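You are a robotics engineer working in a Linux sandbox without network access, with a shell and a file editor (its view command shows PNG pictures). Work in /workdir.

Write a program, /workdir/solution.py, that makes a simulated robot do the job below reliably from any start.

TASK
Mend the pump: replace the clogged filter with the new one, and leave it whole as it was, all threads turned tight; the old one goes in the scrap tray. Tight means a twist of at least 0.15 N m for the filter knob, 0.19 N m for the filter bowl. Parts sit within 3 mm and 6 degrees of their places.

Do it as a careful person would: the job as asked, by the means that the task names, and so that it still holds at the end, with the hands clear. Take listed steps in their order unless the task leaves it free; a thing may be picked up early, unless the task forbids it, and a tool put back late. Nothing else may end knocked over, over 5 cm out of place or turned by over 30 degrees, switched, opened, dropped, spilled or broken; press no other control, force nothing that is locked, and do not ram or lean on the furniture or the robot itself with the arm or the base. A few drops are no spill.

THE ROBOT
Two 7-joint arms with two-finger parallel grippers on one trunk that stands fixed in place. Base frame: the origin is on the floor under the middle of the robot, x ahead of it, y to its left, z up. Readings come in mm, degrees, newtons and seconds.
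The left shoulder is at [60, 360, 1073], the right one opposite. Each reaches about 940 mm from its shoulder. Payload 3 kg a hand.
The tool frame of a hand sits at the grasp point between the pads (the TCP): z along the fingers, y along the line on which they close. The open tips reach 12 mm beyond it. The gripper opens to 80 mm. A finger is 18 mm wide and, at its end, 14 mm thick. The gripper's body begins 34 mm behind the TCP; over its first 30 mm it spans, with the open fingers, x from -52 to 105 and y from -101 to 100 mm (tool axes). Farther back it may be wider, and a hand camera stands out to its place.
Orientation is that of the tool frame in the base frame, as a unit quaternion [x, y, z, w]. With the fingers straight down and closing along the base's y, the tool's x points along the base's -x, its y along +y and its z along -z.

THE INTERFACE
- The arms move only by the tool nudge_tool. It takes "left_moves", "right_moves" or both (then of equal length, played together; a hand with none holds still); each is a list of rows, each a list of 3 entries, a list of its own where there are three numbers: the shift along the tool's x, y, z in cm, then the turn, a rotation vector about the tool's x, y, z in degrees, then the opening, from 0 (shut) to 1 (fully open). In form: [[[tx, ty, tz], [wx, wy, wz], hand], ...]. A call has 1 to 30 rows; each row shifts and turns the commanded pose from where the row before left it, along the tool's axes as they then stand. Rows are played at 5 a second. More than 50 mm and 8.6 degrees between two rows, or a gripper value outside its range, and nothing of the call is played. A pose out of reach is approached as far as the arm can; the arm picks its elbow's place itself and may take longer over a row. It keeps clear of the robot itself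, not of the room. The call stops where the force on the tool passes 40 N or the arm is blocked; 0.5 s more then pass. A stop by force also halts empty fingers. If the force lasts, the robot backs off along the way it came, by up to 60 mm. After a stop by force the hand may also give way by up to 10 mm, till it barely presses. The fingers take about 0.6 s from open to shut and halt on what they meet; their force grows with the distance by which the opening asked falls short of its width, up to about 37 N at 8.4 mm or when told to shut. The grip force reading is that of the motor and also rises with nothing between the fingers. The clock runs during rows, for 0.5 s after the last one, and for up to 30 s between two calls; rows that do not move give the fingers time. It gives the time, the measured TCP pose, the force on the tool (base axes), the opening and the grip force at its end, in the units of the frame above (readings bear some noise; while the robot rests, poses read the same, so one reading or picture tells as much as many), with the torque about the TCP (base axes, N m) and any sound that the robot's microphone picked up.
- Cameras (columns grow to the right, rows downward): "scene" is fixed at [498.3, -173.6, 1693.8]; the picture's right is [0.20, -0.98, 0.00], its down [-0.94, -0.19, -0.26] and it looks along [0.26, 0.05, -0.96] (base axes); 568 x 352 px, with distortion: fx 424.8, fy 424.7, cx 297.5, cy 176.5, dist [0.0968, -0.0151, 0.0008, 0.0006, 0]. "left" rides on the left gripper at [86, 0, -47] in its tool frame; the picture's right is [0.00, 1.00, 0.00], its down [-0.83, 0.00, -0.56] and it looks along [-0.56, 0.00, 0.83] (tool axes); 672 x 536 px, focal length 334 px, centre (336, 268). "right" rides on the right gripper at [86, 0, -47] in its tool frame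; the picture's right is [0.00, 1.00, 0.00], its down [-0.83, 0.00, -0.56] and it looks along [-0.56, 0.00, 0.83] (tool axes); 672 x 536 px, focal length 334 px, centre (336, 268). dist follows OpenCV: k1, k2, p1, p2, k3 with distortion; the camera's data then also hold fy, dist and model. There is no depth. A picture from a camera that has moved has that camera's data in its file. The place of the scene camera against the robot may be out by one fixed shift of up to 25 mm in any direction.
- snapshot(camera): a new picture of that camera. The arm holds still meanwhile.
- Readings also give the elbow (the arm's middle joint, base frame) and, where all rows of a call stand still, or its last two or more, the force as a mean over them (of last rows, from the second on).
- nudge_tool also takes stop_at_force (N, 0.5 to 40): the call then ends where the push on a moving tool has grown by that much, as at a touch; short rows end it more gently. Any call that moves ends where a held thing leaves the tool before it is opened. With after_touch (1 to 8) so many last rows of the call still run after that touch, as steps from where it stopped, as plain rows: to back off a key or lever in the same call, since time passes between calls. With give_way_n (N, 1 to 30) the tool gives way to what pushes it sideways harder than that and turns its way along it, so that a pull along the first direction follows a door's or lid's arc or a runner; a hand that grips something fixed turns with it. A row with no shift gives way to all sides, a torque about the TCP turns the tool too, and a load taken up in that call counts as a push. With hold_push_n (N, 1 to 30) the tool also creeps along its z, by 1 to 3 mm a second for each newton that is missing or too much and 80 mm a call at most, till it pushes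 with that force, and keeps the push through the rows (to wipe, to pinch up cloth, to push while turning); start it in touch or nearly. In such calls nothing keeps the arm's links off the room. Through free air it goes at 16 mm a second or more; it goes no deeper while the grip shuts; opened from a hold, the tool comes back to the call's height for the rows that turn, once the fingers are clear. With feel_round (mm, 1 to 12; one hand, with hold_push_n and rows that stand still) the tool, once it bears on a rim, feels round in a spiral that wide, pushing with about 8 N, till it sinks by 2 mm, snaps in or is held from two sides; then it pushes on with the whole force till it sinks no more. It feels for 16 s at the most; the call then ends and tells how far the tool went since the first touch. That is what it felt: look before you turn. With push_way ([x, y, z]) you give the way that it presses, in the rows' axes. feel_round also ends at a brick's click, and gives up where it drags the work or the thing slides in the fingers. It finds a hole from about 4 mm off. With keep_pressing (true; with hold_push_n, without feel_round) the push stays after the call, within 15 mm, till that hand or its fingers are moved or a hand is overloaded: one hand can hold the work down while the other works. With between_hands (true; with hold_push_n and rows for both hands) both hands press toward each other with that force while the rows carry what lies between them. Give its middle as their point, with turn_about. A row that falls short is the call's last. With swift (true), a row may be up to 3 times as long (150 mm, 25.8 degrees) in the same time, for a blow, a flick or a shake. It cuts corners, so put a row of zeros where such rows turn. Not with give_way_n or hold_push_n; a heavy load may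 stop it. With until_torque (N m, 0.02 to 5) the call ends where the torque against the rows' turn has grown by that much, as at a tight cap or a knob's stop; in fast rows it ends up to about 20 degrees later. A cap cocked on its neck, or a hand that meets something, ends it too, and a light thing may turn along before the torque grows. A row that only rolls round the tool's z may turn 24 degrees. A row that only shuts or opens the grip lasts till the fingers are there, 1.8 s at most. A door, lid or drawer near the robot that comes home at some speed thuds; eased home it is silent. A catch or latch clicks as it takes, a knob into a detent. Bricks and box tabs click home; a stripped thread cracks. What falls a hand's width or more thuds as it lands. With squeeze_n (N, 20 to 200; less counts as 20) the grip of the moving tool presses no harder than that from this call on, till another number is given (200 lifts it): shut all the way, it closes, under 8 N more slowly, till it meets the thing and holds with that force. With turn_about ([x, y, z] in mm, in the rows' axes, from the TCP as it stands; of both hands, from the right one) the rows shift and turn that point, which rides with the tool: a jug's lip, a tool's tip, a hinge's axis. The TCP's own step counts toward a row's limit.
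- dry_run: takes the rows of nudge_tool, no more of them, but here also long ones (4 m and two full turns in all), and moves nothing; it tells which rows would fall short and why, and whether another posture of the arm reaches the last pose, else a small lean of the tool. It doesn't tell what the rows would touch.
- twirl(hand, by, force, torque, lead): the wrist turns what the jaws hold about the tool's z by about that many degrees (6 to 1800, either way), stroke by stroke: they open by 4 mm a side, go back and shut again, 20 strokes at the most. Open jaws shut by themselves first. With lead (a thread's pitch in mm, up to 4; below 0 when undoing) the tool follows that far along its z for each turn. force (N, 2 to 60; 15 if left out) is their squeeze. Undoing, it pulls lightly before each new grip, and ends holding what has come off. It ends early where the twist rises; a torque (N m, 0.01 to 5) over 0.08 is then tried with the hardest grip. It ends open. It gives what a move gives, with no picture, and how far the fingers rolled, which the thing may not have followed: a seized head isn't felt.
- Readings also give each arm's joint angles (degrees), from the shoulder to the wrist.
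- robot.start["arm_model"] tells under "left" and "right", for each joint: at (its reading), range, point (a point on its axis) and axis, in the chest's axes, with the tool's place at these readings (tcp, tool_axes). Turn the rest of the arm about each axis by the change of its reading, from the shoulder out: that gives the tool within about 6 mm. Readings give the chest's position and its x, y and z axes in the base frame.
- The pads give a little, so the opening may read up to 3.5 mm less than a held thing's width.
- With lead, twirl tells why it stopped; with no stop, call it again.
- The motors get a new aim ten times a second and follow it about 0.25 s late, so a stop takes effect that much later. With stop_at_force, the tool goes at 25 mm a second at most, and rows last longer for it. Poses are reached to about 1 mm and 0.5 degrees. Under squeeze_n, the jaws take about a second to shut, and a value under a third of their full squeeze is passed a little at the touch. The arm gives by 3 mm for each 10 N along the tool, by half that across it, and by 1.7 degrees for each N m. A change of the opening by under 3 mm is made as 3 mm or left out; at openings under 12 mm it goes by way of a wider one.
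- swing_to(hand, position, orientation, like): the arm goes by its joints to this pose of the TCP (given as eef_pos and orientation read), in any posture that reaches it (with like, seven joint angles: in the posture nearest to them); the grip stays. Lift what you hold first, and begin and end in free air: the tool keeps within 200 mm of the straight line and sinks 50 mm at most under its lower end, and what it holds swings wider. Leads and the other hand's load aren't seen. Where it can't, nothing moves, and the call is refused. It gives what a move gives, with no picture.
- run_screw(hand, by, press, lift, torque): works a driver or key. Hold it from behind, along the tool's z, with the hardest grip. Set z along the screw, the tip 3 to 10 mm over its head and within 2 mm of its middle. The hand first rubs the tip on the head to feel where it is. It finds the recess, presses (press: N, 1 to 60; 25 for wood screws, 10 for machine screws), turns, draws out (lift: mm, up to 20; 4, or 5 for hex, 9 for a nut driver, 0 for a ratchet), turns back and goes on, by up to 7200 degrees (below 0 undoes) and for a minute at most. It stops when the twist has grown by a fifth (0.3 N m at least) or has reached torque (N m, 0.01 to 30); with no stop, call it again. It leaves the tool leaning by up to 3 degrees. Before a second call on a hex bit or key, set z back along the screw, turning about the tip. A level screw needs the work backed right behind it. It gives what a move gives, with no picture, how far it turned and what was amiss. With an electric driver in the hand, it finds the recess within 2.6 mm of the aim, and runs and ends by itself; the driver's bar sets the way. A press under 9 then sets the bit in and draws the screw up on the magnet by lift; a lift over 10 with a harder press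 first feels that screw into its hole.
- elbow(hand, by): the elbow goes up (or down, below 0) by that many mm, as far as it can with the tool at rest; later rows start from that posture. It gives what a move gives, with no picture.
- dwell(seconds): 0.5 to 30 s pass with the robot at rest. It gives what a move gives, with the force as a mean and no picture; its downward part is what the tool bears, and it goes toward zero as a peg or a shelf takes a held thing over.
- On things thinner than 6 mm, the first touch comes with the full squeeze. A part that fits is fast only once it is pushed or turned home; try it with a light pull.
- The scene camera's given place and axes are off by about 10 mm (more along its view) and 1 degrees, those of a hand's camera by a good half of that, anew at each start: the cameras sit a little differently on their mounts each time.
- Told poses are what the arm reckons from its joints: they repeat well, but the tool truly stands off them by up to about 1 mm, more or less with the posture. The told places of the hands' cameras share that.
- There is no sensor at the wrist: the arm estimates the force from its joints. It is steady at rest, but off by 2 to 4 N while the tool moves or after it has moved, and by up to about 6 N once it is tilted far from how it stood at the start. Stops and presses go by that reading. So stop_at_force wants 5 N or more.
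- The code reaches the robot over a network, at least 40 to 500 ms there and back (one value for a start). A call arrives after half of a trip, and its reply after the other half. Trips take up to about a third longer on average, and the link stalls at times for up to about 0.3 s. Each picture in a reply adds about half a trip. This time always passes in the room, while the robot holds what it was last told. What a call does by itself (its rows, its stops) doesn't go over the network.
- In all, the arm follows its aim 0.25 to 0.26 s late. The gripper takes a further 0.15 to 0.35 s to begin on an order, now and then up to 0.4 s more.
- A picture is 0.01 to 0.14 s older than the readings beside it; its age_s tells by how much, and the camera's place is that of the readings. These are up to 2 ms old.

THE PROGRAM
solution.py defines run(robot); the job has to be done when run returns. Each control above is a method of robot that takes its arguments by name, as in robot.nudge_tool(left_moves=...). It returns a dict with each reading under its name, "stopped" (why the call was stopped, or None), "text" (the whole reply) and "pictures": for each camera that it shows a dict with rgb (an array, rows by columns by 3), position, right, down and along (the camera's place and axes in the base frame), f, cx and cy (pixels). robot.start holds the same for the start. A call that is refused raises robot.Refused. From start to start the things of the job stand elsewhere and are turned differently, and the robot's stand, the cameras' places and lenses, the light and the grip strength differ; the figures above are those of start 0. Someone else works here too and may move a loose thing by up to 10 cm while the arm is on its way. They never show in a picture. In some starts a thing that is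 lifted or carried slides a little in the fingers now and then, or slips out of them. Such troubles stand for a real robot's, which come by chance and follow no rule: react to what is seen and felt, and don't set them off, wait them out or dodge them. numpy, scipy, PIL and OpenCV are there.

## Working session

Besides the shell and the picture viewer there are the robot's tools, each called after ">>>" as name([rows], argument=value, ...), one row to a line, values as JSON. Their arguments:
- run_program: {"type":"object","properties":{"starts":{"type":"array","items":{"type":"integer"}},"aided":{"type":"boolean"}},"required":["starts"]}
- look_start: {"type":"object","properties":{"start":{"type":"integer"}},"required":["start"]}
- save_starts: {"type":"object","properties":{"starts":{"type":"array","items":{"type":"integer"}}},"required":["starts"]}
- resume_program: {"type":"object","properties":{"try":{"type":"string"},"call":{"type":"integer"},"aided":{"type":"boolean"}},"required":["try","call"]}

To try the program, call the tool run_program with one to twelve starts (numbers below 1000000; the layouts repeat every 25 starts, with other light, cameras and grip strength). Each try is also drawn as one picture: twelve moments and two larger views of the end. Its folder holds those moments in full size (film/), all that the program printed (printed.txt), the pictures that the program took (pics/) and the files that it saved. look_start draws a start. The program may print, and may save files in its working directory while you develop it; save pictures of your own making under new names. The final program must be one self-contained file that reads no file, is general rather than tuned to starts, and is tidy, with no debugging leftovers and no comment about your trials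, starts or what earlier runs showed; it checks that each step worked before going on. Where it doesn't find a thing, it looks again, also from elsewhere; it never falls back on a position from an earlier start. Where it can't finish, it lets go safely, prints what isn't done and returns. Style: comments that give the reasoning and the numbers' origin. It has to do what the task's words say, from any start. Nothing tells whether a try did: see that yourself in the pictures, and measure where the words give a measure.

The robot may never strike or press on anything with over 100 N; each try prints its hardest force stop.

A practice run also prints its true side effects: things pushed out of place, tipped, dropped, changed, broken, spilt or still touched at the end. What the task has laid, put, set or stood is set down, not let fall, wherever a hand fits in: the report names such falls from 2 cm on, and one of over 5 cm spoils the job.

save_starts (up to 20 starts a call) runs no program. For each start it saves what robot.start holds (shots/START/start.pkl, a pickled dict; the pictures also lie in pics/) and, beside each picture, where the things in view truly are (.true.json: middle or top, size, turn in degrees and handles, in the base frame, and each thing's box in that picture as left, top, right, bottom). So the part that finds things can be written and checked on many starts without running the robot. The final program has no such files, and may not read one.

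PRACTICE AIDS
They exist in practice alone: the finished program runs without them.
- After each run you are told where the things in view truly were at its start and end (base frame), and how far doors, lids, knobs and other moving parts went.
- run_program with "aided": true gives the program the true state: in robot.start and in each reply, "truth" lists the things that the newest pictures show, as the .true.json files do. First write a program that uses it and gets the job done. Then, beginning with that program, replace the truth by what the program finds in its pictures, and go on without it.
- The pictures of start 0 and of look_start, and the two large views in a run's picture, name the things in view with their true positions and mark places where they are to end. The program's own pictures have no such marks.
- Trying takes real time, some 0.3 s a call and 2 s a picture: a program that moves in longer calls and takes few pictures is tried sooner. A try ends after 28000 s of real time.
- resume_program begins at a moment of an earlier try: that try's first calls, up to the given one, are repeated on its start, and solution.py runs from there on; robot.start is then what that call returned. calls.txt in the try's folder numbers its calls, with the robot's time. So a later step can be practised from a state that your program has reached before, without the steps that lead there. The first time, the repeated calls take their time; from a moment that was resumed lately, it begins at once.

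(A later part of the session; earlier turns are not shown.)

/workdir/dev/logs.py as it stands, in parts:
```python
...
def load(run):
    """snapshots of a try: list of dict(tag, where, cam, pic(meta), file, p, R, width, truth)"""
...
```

```bash
cd /workdir; ls; ls dev runs; cat dev/p_vis.py
```

```text
dev
pics
runs
shots
solution.py
start0
dev:
a1.py
a2.py
a3.py
cal0.py
cal1.py
cal2.py
e1.py
e2.py
e3.py
e4.py
e5.py
e6.py
e7.py
e8.py
lib0.py
log_tail.py
logs.py
mont.py
mounts.pkl
p_vis.py
pick.py
shapes0.py
vis.py

runs:
003_start0
004_start0
005_start0
006_start0
007_start0
008_start0
009_start0
010_start0
011_start1
011_start15
011_start3
011_start9
012_start1
012_start26
012_start7
013_start1
013_start9
import numpy as np, cv2
from collections import namedtuple
from scipy.optimize import least_squares
from scipy.spatial.transform import Rotation as Rot

UP = np.array([0.0, 0.0, 1.0])
DARK = (-1/3, -1/3, -1/3); PALE = (1/3, 1/3, 1/3); BLUE = (-1.0, 0.0, 0.6); ANY = (0.0, 0.0, 0.0)
Curve = namedtuple("Curve", "kind radius low high key count")
Pose = namedtuple("Pose", "foot axis")

def unit(v):
    v = np.asarray(v, float)
    return v / np.maximum(np.linalg.norm(v, axis=-1, keepdims=True), 1e-9)

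def dot(a, b):
    return np.sum(a * b, axis=-1)

class View:
    def __init__(self, picture, mount, tcp, tool, width):
        self.rgb = picture["rgb"].astype(np.float32)
        self.told_place = np.array(picture["position"], float)
        self.told_axes = Rot.from_matrix(np.array([picture[k] for k in ("right", "down", "along")]).T).as_matrix()
        self.f, self.centre = picture["f"], np.array([picture["cx"], picture["cy"]])
        self.mount, self.tcp, self.tool, self.width = mount, tcp, tool, width
        self.blurs = {}

    @property
    def eye(self):
        return self.told_place + self.told_axes @ self.mount[:3]

    @property
    def axes(self):
        return self.told_axes @ Rot.from_rotvec(self.mount[3:], degrees=True).as_matrix()

    def project(self, points):
        q = (points - self.eye) @ self.axes
        return self.centre + self.f * q[..., :2] / np.maximum(q[..., 2:], 1.0)

    def scale(self, point):
        return self.f / max((point - self.eye) @ self.axes[:, 2], 30.0)

    def colours(self, pixels, blur=0.8):
        blur = round(blur, 1)
        if blur not in self.blurs:
            self.blurs[blur] = cv2.GaussianBlur(self.rgb, (0, 0), blur)
        flat = pixels.reshape(-1, 2).astype(np.float32)
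        grid = np.pad(flat, ((0, -len(flat) % 1000), (0, 0))).reshape(-1, 1000, 2)
        found = cv2.remap(self.blurs[blur], grid, None, cv2.INTER_LINEAR, borderMode=cv2.BORDER_REPLICATE)
        return found.reshape(-1, 3)[:len(flat)].reshape(*pixels.shape[:-1], 3)

    def clear(self, pixels):
        mask = np.zeros(self.rgb.shape[:2], np.uint8)
        mask[4:-4, 4:-4] = 1
        for side in (-1, 1):
            for box in FINGER:
                corners = np.array([[x * dx, side * (self.width / 2 + y), z] for dx, y, z in box for x in (-1, 1)])
                hull = cv2.convexHull(self.project(self.tcp + corners @ self.tool.T).astype(np.int32))
                cv2.fillConvexPoly(mask, hull, 0)
        u = np.clip(pixels[..., 0], 0, mask.shape[1] - 1).astype(int)
        v = np.clip(pixels[..., 1], 0, mask.shape[0] - 1).astype(int)
        return mask[v, u] > 0

FINGER = [[(10, -1, 13), (10, 15, 13), (10, -1, -11), (10, 18, -11)],
          [(10, 3, -10), (10, 20, 0), (13, 12, -45), (13, 38, -45)]]

def contour(shape, foot, axis, eye):
    foot, axis = np.broadcast_arrays(np.atleast_2d(foot), np.atleast_2d(axis))
    height = dot(eye - foot, axis)[:, None]
    across = eye - foot - height * axis
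    e1 = unit(across + 1e-6)[:, None]
    e2 = np.cross(axis[:, None], e1)
    away = np.linalg.norm(across, axis=1)[:, None]
    out = []
    for c in shape:
        t = (np.arange(c.count) + 0.5) / c.count * 2 - 1
        graze = np.arccos(np.minimum(c.radius / np.maximum(away, 1e-6), 1))
        near, far = graze * t, np.pi + (np.pi - graze) * t
        top = height > (c.low + c.high) / 2
        facing = (height > c.high + 3) | (height < c.low - 3)
        shown, lean = np.ones_like(top), 0.0
        if c.kind == "low":
            angle, z, lean = np.where(height < c.low, far, near), c.low, -1.0
        elif c.kind == "high":
            angle, z, lean = np.where(height > c.high, far, near), c.high, 1.0
        elif c.kind == "side":
            angle, z, shown = graze * np.sign(t), c.low + np.abs(t) * (c.high - c.low), away > 1.2 * c.radius
        elif c.kind == "lip":
            angle, z, shown, lean = near, np.where(top, c.high, c.low), facing, np.where(top, -1.0, 1.0)
        else:
            angle, z, shown = np.pi * t + 0 * graze, np.where(top, c.high, c.low), facing
        radial = np.cos(angle)[..., None] * e1 + np.sin(angle)[..., None] * e2
        ones = np.ones(angle.shape)
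        points = foot[:, None] + c.radius * radial + (z * ones)[..., None] * axis[:, None]
        along = axis[:, None] * ones[..., None] if c.kind == "side" else np.cross(axis[:, None], radial)
        out.append((points, along, radial + (lean * ones)[..., None] * axis[:, None], shown & (ones > 0)))
    keys = np.concatenate([np.tile(c.key, (c.count, 1)) for c in shape])
    return [np.concatenate(part, axis=1) for part in zip(*out)] + [keys]

def drawn(view, shape, foot, axis):
    points, along, outward, shown, keys = contour(shape, foot, axis, view.eye)
    pixels = view.project(points)
    normals = unit(view.project(points + 0.2 * along) - pixels)[..., ::-1] * [1, -1]
    normals *= np.sign(dot(normals, view.project(points + 0.2 * outward) - pixels))[..., None]
    return points, pixels, normals, shown & view.clear(pixels), keys

def step(difference, keys):
    return np.where(keys.any(-1), dot(difference, keys), np.sqrt(np.mean(difference ** 2, axis=-1)))

def match(view, shape, foot, axis, slack):
    _, pixels, normals, shown, keys = drawn(view, shape, foot, axis)
    inner, outer = (view.colours(pixels + s * (1 + slack) * normals, 0.5 + slack / 2) for s in (-1, 1))
    contrast = step(inner - outer, keys) / ((inner + outer).mean(-1) / 2 + 25)
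    return np.sum(np.clip(contrast / 0.25, -0.5, 1) * shown, axis=1) / np.maximum(shown.sum(1), 0.6 * len(keys))

def edges(view, shape, pose, reach):
    points, pixels, normals, shown, keys = drawn(view, shape, pose.foot, pose.axis)
    shown = shown[0]
    points, pixels, normals, keys = points[0, shown], pixels[0, shown], normals[0, shown], keys[shown]
    s = np.arange(-reach - 1.5, reach + 1.6, 0.5)
    line = pixels[:, None] + s[:, None] * normals[:, None]
    beside = normals[:, None, ::-1] * [1, -1]
    profile = sum(view.colours(line + k * beside) for k in (-1, 0, 1)) / 3
    rise = step(profile[:, :-4] - profile[:, 4:], keys[:, None]) / (profile.mean((1, 2))[:, None] + 25)
    s = s[2:-2]
    peak = (rise[:, 1:-1] >= rise[:, :-2]) & (rise[:, 1:-1] > rise[:, 2:])
    merit = np.where(peak, rise[:, 1:-1], 0) * np.exp(-0.5 * (s[1:-1] / reach) ** 2)
    i, k = np.arange(len(points)), merit.argmax(1) + 1
    a, b, c = rise[i, k - 1], rise[i, k], rise[i, k + 1]
    shift = s[k] + 0.25 * np.clip((a - c) / np.minimum(a - 2 * b + c, -1e-6), -1, 1)
    weight = np.clip((np.where(peak[i, k - 1], b, 0) - 0.03) / 0.1, 0, 1)
    return points, pixels + shift[:, None] * normals, normals, weight, np.flatnonzero(shown)
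```

```bash
cd /workdir; cat dev/a3.py; cat dev/log_tail.py; cat dev/logs.py
```

```text
import numpy as np, cv2
from scipy.spatial.transform import Rotation as Rot
DOWN = np.diag([-1.0, 1.0, -1.0])
SH=np.array([60,-360,1073.])
TAG=None
def rz(a): return Rot.from_euler('z',a,degrees=True).as_matrix()
def ori(yaw,lean=(0,0)): return Rot.from_rotvec([lean[0],lean[1],0],degrees=True).as_matrix()@rz(yaw)@DOWN
class Stop(Exception): pass
class Arm:
    def __init__(s, robot, side, st):
        s.r, s.side, s.st, s.grip = robot, side, st, 1.0
    def g(s, k): return s.st['last'][s.side+'_'+k]
    @property
    def p(s): return np.array(s.g('eef_pos'), float)
    @property
    def R(s): return Rot.from_quat(s.g('orientation')).as_matrix()
    def yl(s):
        R=s.R; ax=np.cross([0,0,-1],R[:,2]); n=np.linalg.norm(ax)
        lean=ax/max(n,1e-9)*np.degrees(np.arcsin(min(n,1)))
        M=Rot.from_rotvec(-lean,degrees=True).as_matrix()@R@DOWN
        y=np.degrees(np.arctan2(M[1,0],M[0,0])); ref=20-s.g('joint angles')[6]
        return y+360*np.round((ref-y)/360), lean[:2]
    def call(s, name, **kw):
        rep = getattr(s.r, name)(**kw)
        if s.side+'_eef_pos' in rep: s.st['last'] = rep
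        for t in rep.get('truth') or []:
            if 'centre' not in t: continue
            o=s.st['truth'].get(t['name'])
            if o and t['name']!=s.st.get('work') and (np.linalg.norm(np.subtract(o['centre'],t['centre']))>3):
                print('MOVED',TAG,t['name'],o['centre'],o['yaw'],'->',t['centre'],t['yaw'],t['tilt'])
            s.st['truth'][t['name']]=t
        extra=[l for l in rep['text'].split('\n') if not l.startswith(('left_','right_','clock','chest','taken')) and 'joints allow' not in l and 'changed by as much' not in l]
        if extra: print('  ',TAG,name,rep.get('clock'),s.p, ' | '.join(extra)[:200])
        if rep['stopped'] and 'left the tool' in rep['stopped']: s.st['lost']=True
        return rep
    def rows(s, rows, **kw):
        for i in range(0,len(rows),30):
            rep=s.call('nudge_tool', **{s.side+'_moves': rows[i:i+30]}, **kw)
            if rep['stopped']: break
        return rep
    def go(s, p1, yaw=None, lean=(0,0), step=35.0, **kw):
        p,R=s.p,s.R; y0,l0=s.yl(); p1=np.array(p1,float); yaw=y0 if yaw is None else yaw; lean=np.array(lean,float)
        d=np.linalg.norm(p1-p)
        if d<3 and np.linalg.norm(lean-l0)<1 and abs(yaw-y0)>20:
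            n=int(np.ceil(abs(yaw-y0)/20)); return s.rows([[[0,0,0],[0,0,float(-(yaw-y0)/n)],s.grip]]*n)
        n=max(1,int(np.ceil(max(d/step,np.hypot(yaw-y0,np.linalg.norm(lean-l0))/8))))
        rows=[]
        for i in range(1,n+1):
            R1=ori(y0+(yaw-y0)*i/n,l0+(lean-l0)*i/n)
            rows.append([(R.T@(p1-p)/n/10).tolist(),Rot.from_matrix(R.T@R1).as_rotvec(degrees=True).tolist(),s.grip]); R=R1
        rep=s.rows(rows,**kw)
        if s.st.get('lost'): raise Stop('lost')
        return rep
    def hand(s, v, **kw):
        s.grip = v
        return s.rows([[[0,0,0],[0,0,0],v]], **kw)
    def snap(s, tag, cam=None):
        global TAG; TAG=tag
        s.call('snapshot', camera=cam or s.side)
def run(robot):
    st={'last':robot.start,'truth':{t['name']:t for t in robot.start['truth']}}
    a=Arm(robot,'right',st); L=Arm(robot,'left',st)
    try: job(a,L,st)
    except Stop as e:
        print('STOP',TAG,e,a.p); st['lost']=False; st['work']=None
        a.call('dwell',seconds=2); a.snap('lost'); a.grip=1.0
        a.go([a.p[0],a.p[1],980]); a.go([600,-190,1050],0); a.snap('lost survey'); a.snap('lost scene','scene')
        a.go([560,-450,1050],0); a.snap('lost survey2')
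        print({k:(v['centre'],v['tilt']) for k,v in st['truth'].items() if 'centre' in v})

def job(a,L,st):
    T=lambda n: np.array(st['truth'][n]['centre'])
    TT=lambda n: (st['truth'][n]['centre'],st['truth'][n]['yaw'],st['truth'][n]['tilt'])
    def inhand(tag,n,pic=True):
        if pic: a.snap(tag)
        t=st['truth'][n]; o=a.R.T@(T(n)-a.p)
        if tag.startswith('grip'): st['o']=o
        elif np.linalg.norm(o-st['o'])>2 or (t['tilt']>2 and 'old' not in tag): print('   SLID',tag,np.round(st['o'],1),np.round(o,1),'tilt',t['tilt'],'w',a.g('width'))
    def hover(n,dz,yaw=0):
        for i in range(4):
            c=T(n); a.go([c[0],c[1],c[2]+dz],yaw); a.snap('hover '+n)
            if np.linalg.norm(T(n)[:2]-a.p[:2])<3: break
        return T(n)
    def roll(deg,pitch,g,per=20,**kw):
        n=int(np.ceil(abs(deg)/per)); return a.rows([[[0,0,pitch*deg/360/n/10],[0,0,deg/n],g]]*n,**kw)
    def strokes(n,total,pitch,op,dz):
        left=total; c=T(n)[:2]; fm=[]
        while abs(left)>1:
            d=float(np.clip(left,-270,270)); y0=-60 if d<0 else 210
            if abs(a.yl()[0]-y0)>10:
                a.hand(op); a.go(a.p,y0); a.go([*c,a.p[2]],y0)
            a.hand(0.0); roll(d,pitch,0.0); left-=d; fm.append(round(float(np.linalg.norm(a.g('wrist_force'))),1))
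        print('strokes',n,TT(n),TT('vacuum therapy pump'),fm,st['last']['clock'])
    def unscrew(n,total,pitch,op,dz):
        st['work']=n; b=T(n); a.grip=op
        a.go([b[0],b[1],b[2]+dz+40],-60); a.go([b[0],b[1],b[2]+dz],-60,step=12); a.snap('at '+n)
        strokes(n,-total,pitch,op,dz)
        p=a.p; r=a.go(p+[0,0,12],step=3,stop_at_force=7); print('pull',n,a.p-p,a.g('wrist_force'),TT(n))
        if r['stopped']: raise Stop('not off')
        inhand('grip '+n,n)
    def tighten(n,total,pitch,op,dz,tq):
        strokes(n,total,pitch,op,dz)
        a.hand(op); a.go(a.p,200); a.hand(0.0)
        r=roll(200,pitch,0.0,per=4,until_torque=tq); out=[(round(a.yl()[0]),a.g('torque')[2],st['truth'][n]['yaw'])]
        for i in range(6): roll(2,0,0.0); out.append((a.g('torque')[2],st['truth'][n]['yaw']))
        print('tight',n,out,TT(n),TT('vacuum therapy pump')); a.hand(op); st['work']=None
    def pick(n,dz,op):
        a.grip=op; st['work']=None
        c=hover(n,dz+55); st['work']=n
        a.go([c[0],c[1],c[2]+dz],0,step=12); a.hand(0.0); inhand('grip '+n,n)
    def retry(n,dz,op,f,held=False):
        for i in range(4):
            try:
                if not held: pick(n,dz,op)
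                return f()
            except Stop as e:
                if str(e)!='lost': raise
                st['lost']=False; p=a.p; a.call('dwell',seconds=2); a.snap('lost '+n); a.hand(1.0)
                a.go([p[0],p[1],max(p[2],950)]); a.go([p[0]-40,p[1],950],0); a.snap('lost above '+n)
                print('LOST',n,'at',p,'now',TT(n)); held=False
                if st['truth'][n]['tilt']>5: raise Stop('tipped')
    def park(n,xy,zc,zdown,op):
        a.go([*a.p[:2],zc],step=15); inhand('lifted '+n,n)
        a.go([*a.p[:2],zc],0)
        a.go([*xy,zc],0); inhand('carried '+n,n,False)
        a.go([*xy,zdown+15],0); a.go([*xy,zdown+12],0); inhand('low '+n,n)
        a.go([*xy,zdown-15],0,step=4,stop_at_force=7); a.hand(op); st['work']=None
        a.go([*xy,zdown+70]); a.snap('parked '+n); a.go([*xy,940])
    def fit(n,zc,zlow,zend):
        b=T('vacuum therapy pump'); y=np.radians(st['truth']['vacuum therapy pump']['yaw']); b=st['axis']
        a.go([*a.p[:2],zc],0,step=20); inhand('lifted '+n,n,False)
        a.go([b[0],b[1],zc],0); a.go([b[0],b[1],zc-7],0); inhand('carried '+n,n)
        a.go([b[0],b[1],zlow],0,step=10)
        a.go([b[0],b[1],zend],0,step=3,stop_at_force=7); print('fit',n,TT(n))
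    L.go([430,380,1100],0)
    a.go([600,-190,1050],0); a.snap('survey'); a.snap('survey scene','scene')
    a.go([560,-450,1050],0); a.snap('survey2')
    b=hover('filter bowl',86)
    for y in (180,90,-70): a.go(a.p,y); a.snap('ring bowl')
    unscrew('filter bowl',810,3,0.9,20)
    retry('filter bowl',20,1.0,lambda: park('filter bowl',(570,-420),945,800,1.0),True)
    b=hover('filter knob',49)
    for y in (180,90,-70): a.go(a.p,y); a.snap('ring knob')
    unscrew('filter knob',2300,1,0.55,5)
    retry('filter knob',6,0.7,lambda: park('filter knob',(570,-570),905,754,0.7),True)
    st['axis']=T('clogged filter')
    def scrap():
        a.go([*a.p[:2],915],0,step=12); inhand('lifted old','clogged filter')
        s=T('scrap tray'); d=s[:2]-SH[:2]; r=np.linalg.norm(d); u=d/r; xy=s[:2]-u*30
        ang=np.clip((r-30-760)/3.5,0,32); lean=np.array([u[1],-u[0]])*ang; yaw=np.degrees(np.arctan2(u[1],u[0]))
        a.go([*(xy-u*20),900],yaw,lean); inhand('carried old','clogged filter')
        a.go([*xy,800],yaw,lean); a.go([*xy,765],yaw,lean,step=4,stop_at_force=7); a.hand(0.6); st['work']=None
        a.go([*(xy-u*30),900],yaw,lean); a.snap('scrapped')
    retry('clogged filter',10,0.7,scrap)
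    a.grip=0.85; a.go([650,-150,960],0); a.snap('survey3')
    f=T('filter'); a.go([f[0]-40,f[1],930],0); a.snap('above filter')
    retry('filter',10,0.85,lambda: fit('filter',915,900,835)); a.hand(0.7); st['work']=None
    a.go([*a.p[:2],910],0); a.snap('new on')
    a.go([600,-560,930],0); a.snap('above knob')
    retry('filter knob',6,0.7,lambda: fit('filter knob',900,882,860))
    tighten('filter knob',2070,1,0.55,5,0.25)
    a.go([*a.p[:2],930]); a.grip=1.0
    a.go([560,-420,950],0); a.snap('above bowl')
    retry('filter bowl',20,1.0,lambda: fit('filter bowl',950,882,860))
    tighten('filter bowl',640,3,0.9,20,0.3)
    a.go([*a.p[:2],930]); a.snap('end')


# ---- development harness ----
import pickle as _pickle
class _Logged:
    def __init__(self, robot):
        self._r = robot; self.start = robot.start; self.Refused = robot.Refused
        self.log = [('start', {}, self._strip(robot.start))]
    @staticmethod
    def _strip(rep):
        out = {k: v for k, v in rep.items() if k != 'pictures'}
        out['pictures'] = {c: {k: v for k, v in p.items() if k != 'rgb'} for c, p in rep.get('pictures', {}).items()}
        return out
    def __getattr__(self, name):
        def call(**kw):
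            rep = getattr(self._r, name)(**kw)
            import sys
            f = sys._getframe(1); names = []
            while f is not None and f.f_code.co_name not in ('run',):
                names.append(f.f_code.co_name); f = f.f_back
            kw = dict(kw); kw['_where'] = '<'.join(names); kw['_tag'] = globals().get('TAG')
            self.log.append((name, kw, self._strip(rep)))
            return rep
        return call
_run = run
def run(robot):
    w = _Logged(robot)
    try:
        _run(w)
    finally:
        _pickle.dump(w.log, open('log.pkl', 'wb'))
import pickle,glob,cv2,numpy as np,os
from scipy.spatial.transform import Rotation as Rot
def load(run):
    """snapshots of a try: list of dict(tag, where, cam, pic(meta), file, p, R, width, truth)"""
    log=pickle.load(open(f'{run}/log.pkl','rb'))
    files=sorted(f for f in glob.glob(f'{run}/pics/*.png') if not os.path.basename(f).startswith('000_'))
    files.sort(key=lambda f:int(os.path.basename(f).split('_')[0]))
    out=[];last=log[0][2];k=0
    for i,(name,kw,rep) in enumerate(log):
        if 'clock' in rep: last=rep
        if name=='snapshot':
            cam=kw['camera']; side='left' if cam=='left' else 'right'
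            out.append(dict(i=i,tag=kw.get('_tag'),where=kw.get('_where'),cam=cam,pic=rep['pictures'][cam],file=files[k],p=np.array(last[side+'_eef_pos']),R=Rot.from_quat(last[side+'_orientation']).as_matrix(),width=last[side+'_width'],truth={t['name']:t for t in rep.get('truth') or []},run=run)); k+=1
    assert k==len(files),(k,len(files))
    return log,out
def rgb(s): return cv2.imread(s['file'])[:,:,::-1].copy()
```

```bash
cd /workdir; cat dev/shapes0.py; cat dev/cal1.py; cat dev/cal2.py; cat dev/pick.py dev/mont.py
```

```text
from p_vis import *
def outline(r,lo,hi,key,arc,side): return [Curve('low',r,lo,hi,key,arc),Curve('high',r,lo,hi,key,arc),Curve('side',r,lo,hi,key,side)]
KNOB=outline(13.6,0,15.3,BLUE,24,8)+[Curve('bore',3.15,0,15.3,(0,0,-1),12)]
NEW=outline(17,0,40,ANY,24,16)+[Curve('lip',17,0,40,PALE,16),Curve('bore',5.85,0,40,DARK,16)]
OLD=outline(17,0,40,ANY,24,16)+[Curve('bore',5.85,0,40,DARK,16)]
BOWL=[Curve('low',27.5,0,8,DARK,40),Curve('high',27.5,0,8,DARK,24),Curve('side',27,10,70,ANY,20),Curve('high',26,10,74,ANY,24)]
FLANGE=[Curve('low',31,0,5,DARK,48)]
import sys; sys.path.insert(0,'dev')
from logs import *; from shapes0 import *
import pickle
M=pickle.load(open('dev/mounts.pkl','rb'))
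def view(s,m): return View(dict(s['pic'],rgb=rgb(s)),m,s['p'],s['R'],s['width'])
H={'filter':20,'clogged filter':20,'filter knob':7.5,'filter bowl':37.6}
def draw(v,items,crop=150):
    im=np.ascontiguousarray((255*(v.rgb/255)**0.7).astype(np.uint8)[:,:,::-1])
    m=v.clear(np.mgrid[0:536,0:672][::-1].transpose(1,2,0)); im[(~m)&(cv2.dilate(m.astype(np.uint8),np.ones((3,3)))>0)]=(255,255,0)
    im=cv2.resize(im,None,fx=2,fy=2,interpolation=cv2.INTER_CUBIC); us=[]
    for shape,pose in items:
        P,q,n,w,idx=edges(v,shape,pose,4); u=v.project(P); us.append(u)
        for a,b,ww in zip(u,q,w):
            cv2.circle(im,tuple(np.round(a*2+0.5).astype(int)),1,(0,255,0),-1)
            if ww>0.3: cv2.circle(im,tuple(np.round(b*2+.5).astype(int)),1,(0,0,255),-1)
    us=np.vstack(us); c=((us.min(0)+us.max(0))).astype(int); im=cv2.copyMakeBorder(im,300,300,300,300,0); c+=300
    return im[c[1]-280:c[1]+280,c[0]-240:c[0]+240]
if __name__=='__main__':
  out=[]
  for run,tag,parts in [('runs/013_start1','ring bowl','FK'),('runs/011_start15','ring knob','FK'),('runs/013_start1','parked filter bowl','B'),('runs/011_start15','lifted filter bowl','BF'),('runs/013_start9','carried filter knob','K'),('runs/011_start15','carried new','NF'),('runs/011_start15','hover filter','N'),('runs/011_start3','hover clogged filter','OF')]:
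    s=[s for s in load(run)[1] if s['tag']==tag][-1]; v=view(s,M[run]); T=s['truth']; items=[]
    for p in parts:
        if p=='F':
            t=T['vacuum therapy pump']; y=np.radians(t['yaw']); items.append((FLANGE,Pose(np.array(t['centre'])+[36*np.cos(y),36*np.sin(y),-2],UP)))
        else:
            n,sh={'K':('filter knob',KNOB),'B':('filter bowl',BOWL),'N':('filter',NEW),'O':('clogged filter',OLD)}[p]
            items.append((sh,Pose(np.array(T[n]['centre'])-UP*H[n],UP)))
    out.append(draw(v,items))
  cv2.imwrite('/tmp/m.png',np.vstack([np.hstack(out[:4]),np.hstack(out[4:])]))
import sys; sys.path.insert(0,'dev')
from cal1 import *
from scipy.sparse import lil_matrix
names='kr klo khi kb fr fb br bhi bhr gr gtr gtz flr flz'.split()
c0=np.array([13.6,4,15.3,3.15,17,5.85,28.5,9,28,27,26,73,31,0.])
def shapes(c):
    kr,klo,khi,kb,fr,fb,br,bhi,bhr,gr,gtr,gtz,flr,flz=c
    return {'K':outline(kr,klo,khi,BLUE,24,8)+[Curve('bore',kb,klo,khi,(0,0,-1),12)],
     'N':outline(fr,0,40,ANY,24,16)+[Curve('lip',fr,0,40,PALE,16),Curve('bore',fb,0,40,DARK,16)],
     'O':outline(fr,0,40,ANY,24,16),
     'B':[Curve('low',br,0,bhi,DARK,40),Curve('high',bhr,0,bhi,DARK,24),Curve('side',gr,12,68,ANY,20),Curve('high',gtr,10,gtz,ANY,24)],
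     'F':[Curve('low',flr,flz,5,DARK,40)]}
use={'ring bowl':'FK','hover filter bowl':'FK','ring knob':'FKO','hover filter knob':'FKO','parked filter bowl':'B','low filter bowl':'B','carried filter bowl':'B','parked filter knob':'K','carried filter knob':'K','low filter knob':'K','hover filter':'N','above filter':'N','new on':'FN','carried new':'N','carried filter':'N','hover clogged filter':'FO','above bowl':'B','survey':'N'}
for run in M:
    obs=[]; m=M[run].copy(); c=c0.copy()
    for s in load(run)[1]:
        if s['cam']!='right' or s['tag'] not in use: continue
        v=view(s,m); T=s['truth']; ps=use[s['tag']]
        if s['tag']=='hover filter knob' and T['filter knob']['centre'][2]<800: ps='K'
        if s['tag']=='hover filter bowl' and T['filter bowl']['centre'][2]<800: ps='B'
        it=[]
        for p in ps:
            if p=='F':
                n=[k for k in('clogged filter','filter') if k in T and abs(T[k]['centre'][2]-834)<1]
                if n: it.append((p,np.array(T[n[0]]['centre'])-34*UP))
            else:
                n={'K':'filter knob','B':'filter bowl','N':'filter','O':'clogged filter'}[p]
                if n in T and T[n]['tilt']<1.5: it.append((p,np.array(T[n]['centre'])-UP*H[n]))
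        if it: obs.append((v,it))
    d=np.zeros((len(obs),3))
    for W in (6,4,2.5):
        sh=shapes(c); E=[[edges(v,sh[p],Pose(f+d[i],UP),W) for p,f in it] for i,(v,it) in enumerate(obs)]
        def fun(x,rows=None):
            m[:]=x[:6]; sh=shapes(x[6:20]); dd=x[20:].reshape(-1,3); r=[]
            for i,(v,it) in enumerate(obs):
                for (p,f),(P,q,n,w,idx) in zip(it,E[i]):
                    r.append(w*dot(v.project(contour(sh[p],f+dd[i],UP,v.eye)[0][0][idx])-q,n))
                    if rows is not None: rows+= [i]*len(w)
            return np.concatenate(r+[x[20:]/0.4*1.5,x[:6]/[5,5,5,.6,.6,.6]])
        x0=np.r_[m,c,d.ravel()]; rows=[]; n=len(fun(x0,rows)); J=lil_matrix((n,len(x0))); J[:,:20]=1
        for k in range(3): J[np.arange(len(rows)),20+3*np.array(rows)+k]=1
        J[len(rows)+np.arange(d.size),20+np.arange(d.size)]=1
        r=least_squares(fun,x0,jac_sparsity=J,loss='soft_l1',f_scale=0.7,max_nfev=15,x_scale='jac'); fun(r.x); c=r.x[6:20]; d=r.x[20:].reshape(-1,3)
    print(run,len(obs),np.round(m,2),'d rms',np.round(d.std(0),2),'res',np.median(abs(r.fun)).round(2)); print('  ',dict(zip(names,np.round(c,2).tolist()))); M[run]=m.copy()
pickle.dump(M,open('dev/mounts.pkl','wb'))
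import sys; sys.path.insert(0,'/workdir/dev')
from logs import *
# usage: pick.py tag1,tag2 run...
tags=sys.argv[1].split(',')
for r in sys.argv[2:]:
    S=load(r)[1]
    for t in tags:
        k=0
        if '#' in t: t,k=t.split('#'); k=int(k)
        m=[s['file'] for s in S if s['tag']==t]
        if len(m)>k: print(m[k])
import cv2,sys,numpy as np
# usage: mont.py out cols scale crop(x0,y0,x1,y1|-) files...
out,cols,sc,crop=sys.argv[1],int(sys.argv[2]),float(sys.argv[3]),sys.argv[4]
ims=[]
for f in sys.argv[5:]:
    im=cv2.imread(f)
    if crop!='-':
        x0,y0,x1,y1=map(int,crop.split(',')); im=im[y0:y1,x0:x1]
    im=cv2.resize(im,None,fx=sc,fy=sc,interpolation=cv2.INTER_AREA if sc<1 else cv2.INTER_CUBIC)
    cv2.putText(im,'/'.join(f.split('/')[-3::2])[:-4],(3,12),0,0.4,(0,255,255),1)
    ims.append(im)
h=max(i.shape[0] for i in ims); w=max(i.shape[1] for i in ims)
ims=[cv2.copyMakeBorder(i,0,h-i.shape[0],0,w-i.shape[1],0) for i in ims]
while len(ims)%cols: ims.append(np.zeros_like(ims[0]))
cv2.imwrite(out,np.vstack([np.hstack(ims[i:i+cols]) for i in range(0,len(ims),cols)]))
```

```bash
cd /workdir; python dev/mont.py /tmp/m.png 3 1.0 - $(python dev/pick.py "survey,survey2,ring bowl,ring knob,parked filter bowl,parked filter knob" runs/013_start9); cat runs/013_start9/printed.txt | head -50
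```

```text
strokes filter bowl ([740.0, -182.0, 850.0], 11.0, 0) ([734.0, -147.0, 802.0], -81.0, 0) [3.9, 4.7, 1.3] 52.4
pull filter bowl [ 0.4  0.7 12.9] [0.9, 0.1, -0.8] ([741.0, -181.0, 863.0], 11.0, 0)
strokes filter knob ([742.0, -185.0, 869.0], 61.0, 0) ([736.0, -150.0, 802.0], -80.0, 0) [3.1, 5.0, 6.5, 5.2, 3.2, 3.6, 4.5, 5.7, 10.6] 183.9
pull filter knob [-2.1  6.4 12.4] [1.9, -0.7, -1.3] ([740.0, -178.0, 881.0], 61.0, 2)
   SLID carried filter knob [-3.7  0.5  8.8] [-2.8  0.3  8.3] tilt 3 w 27.1
fit filter ([743.0, -185.0, 869.0], -108.0, 0)
fit filter knob ([742.0, -185.0, 867.0], -26.0, 0)
strokes filter knob ([742.0, -186.0, 863.0], 155.0, 0) ([736.0, -150.0, 802.0], -80.0, 0) [6.4, 4.1, 3.4, 3.2, 3.9, 6.0, 2.7, 4.7] 367.7
tight filter knob [(0, -0.05, 155.0), (-0.03, 155.0), (0.0, 155.0), (0.1, 155.0), (0.04, 155.0), (-0.08, 155.0), (-0.05, 155.0)] ([742.0, -186.0, 863.0], 155.0, 0) ([736.0, -150.0, 802.0], -80.0, 0)
fit filter bowl ([745.0, -185.0, 850.0], 161.0, 2)
strokes filter bowl ([744.0, -186.0, 844.0], -120.0, 0) ([738.0, -151.0, 802.0], -79.0, 0) [4.5, 3.4, 4.9] 449.2
   carried filter bowl nudge_tool 459.2 [ 745.5 -187.2  863.4] stopped in row 18 (right hand): the torque grew by the amount asked; the commanded pose is now the measured one
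tight filter bowl [(133, 0.04, 171.0), (0.43, 170.0), (0.41, 168.0), (0.47, 166.0), (0.44, 164.0), (0.45, 162.0), (0.7, 161.0)] ([744.0, -186.0, 844.0], 161.0, 0) ([738.0, -151.0, 802.0], -79.0, 0)
```

View /tmp/m.png

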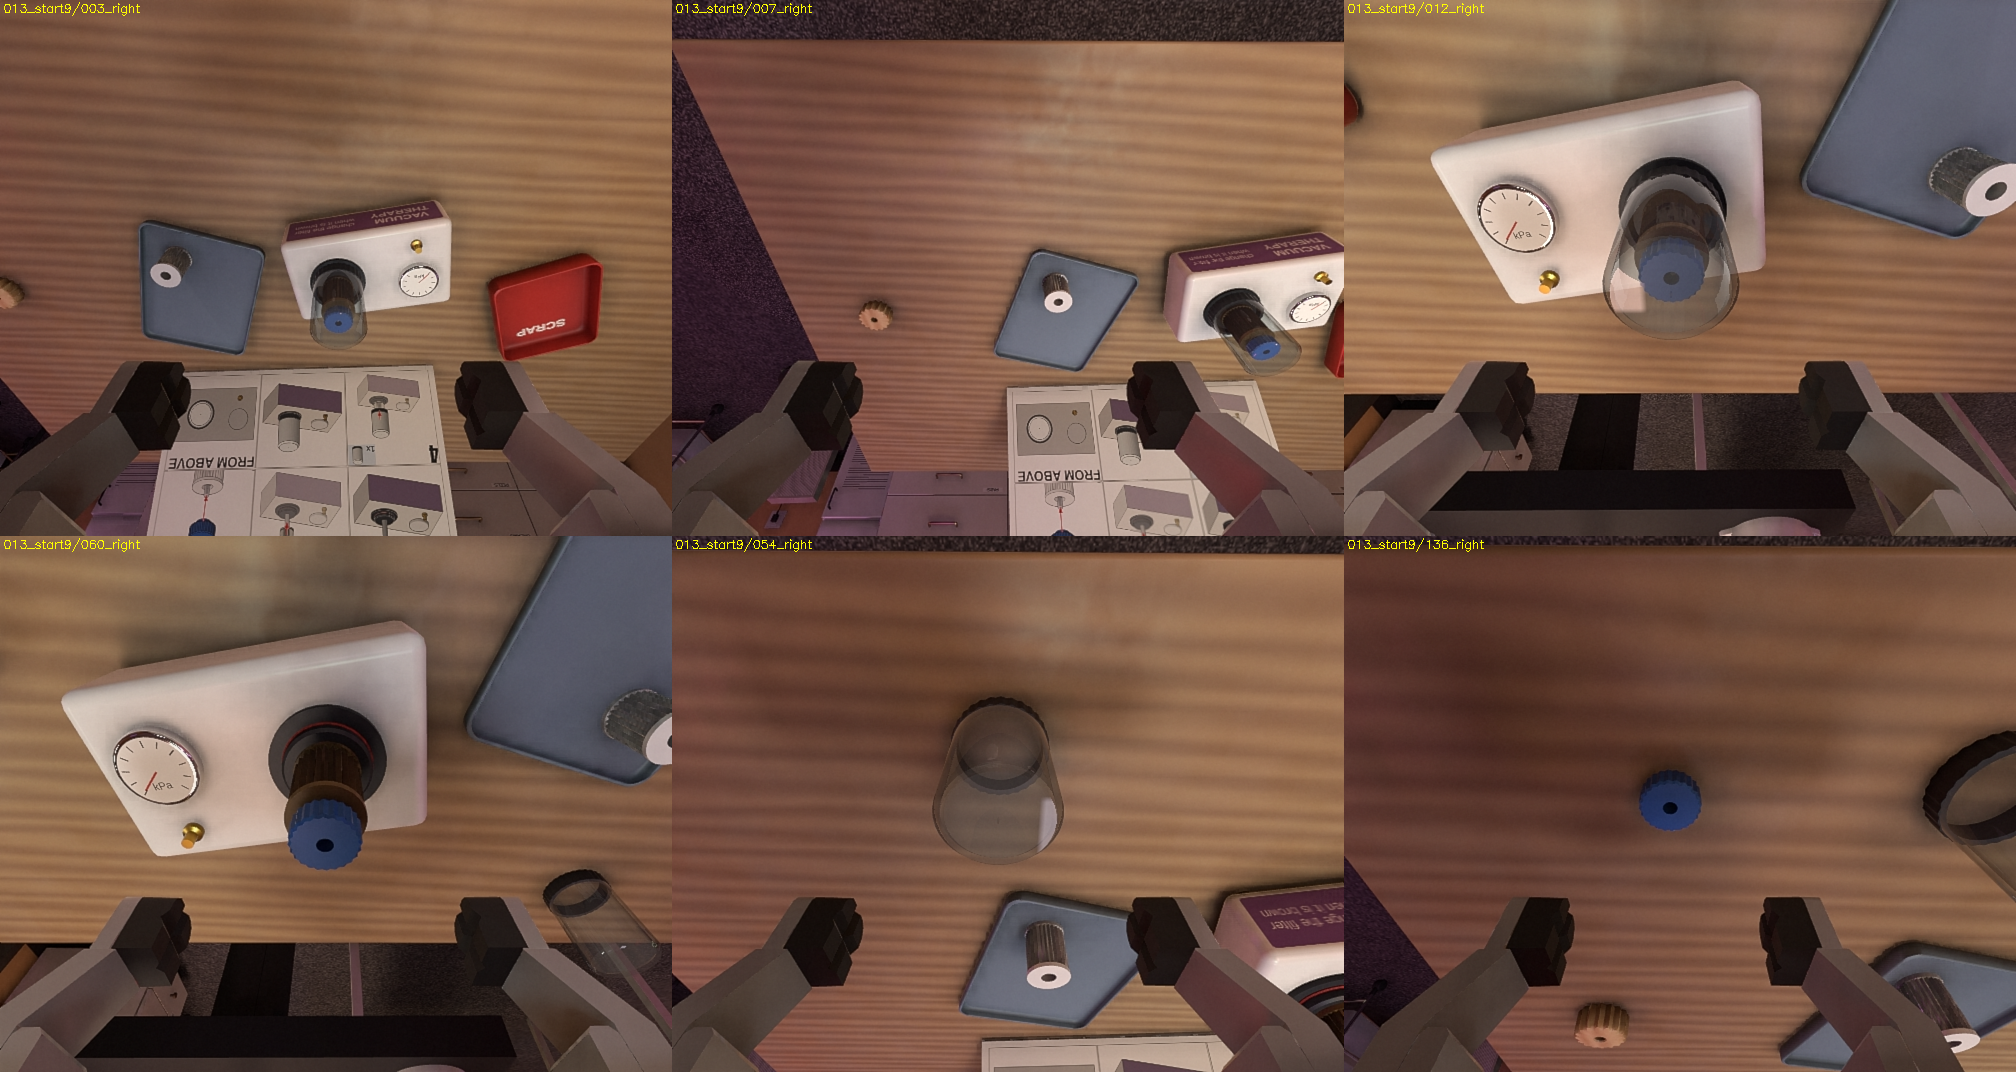

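View /workdir/start0/pics/000_scene.png

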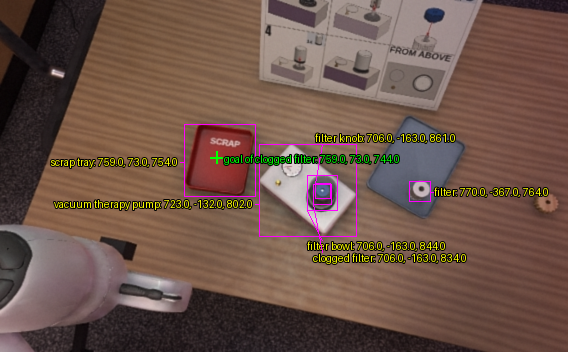

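```bash
cd /workdir; python dev/mont.py /tmp/m.png 4 1.25 150,130,520,536 $(python dev/pick.py "carried filter bowl,carried filter knob,carried filter,new on,lifted old,low filter bowl,low filter knob,hover filter" runs/013_start9); grep -n "twirl" dev/a1.py; python - <<'E'
import pickle
log=pickle.load(open('/workdir/runs/011_start15/log.pkl','rb'))
for n,kw,r in log:
    if n=='twirl': print({k:v for k,v in kw.items() if k[0]!='_'}, r['clock'], r['right_eef_pos'], [l for l in r['text'].split('\n') if not l.startswith(('left_','right_','clock','chest'))], r['right_joint angles'][6], r['right_width'])
E
```

```text
82:            r=a.call('twirl',hand='right',by=-1800,force=20,lead=-lead)
{'hand': 'right', 'by': -1800, 'force': 20, 'lead': -3} 84.7 [637.0, -252.1, 878.0] ['fingers rolled: -771.0', 'strokes: 6', 'stopped: it has come off its thread and is still held'] -198.2 54.5
{'hand': 'right', 'by': -1800, 'force': 20, 'lead': -1} 192.5 [636.8, -252.6, 869.0] ['fingers rolled: -950.0', 'strokes: 6'] -197.0 42.3
{'hand': 'right', 'by': -1800, 'force': 20, 'lead': -1} 266.7 [636.9, -252.3, 871.8] ['fingers rolled: -900.0', 'strokes: 6'] -197.5 42.3
{'hand': 'right', 'by': -1800, 'force': 20, 'lead': -1} 298.1 [636.6, -252.4, 877.3] ['fingers rolled: -370.0', 'strokes: 3', 'stopped: it has come off its thread and is still held'] -205.5 27.1
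```

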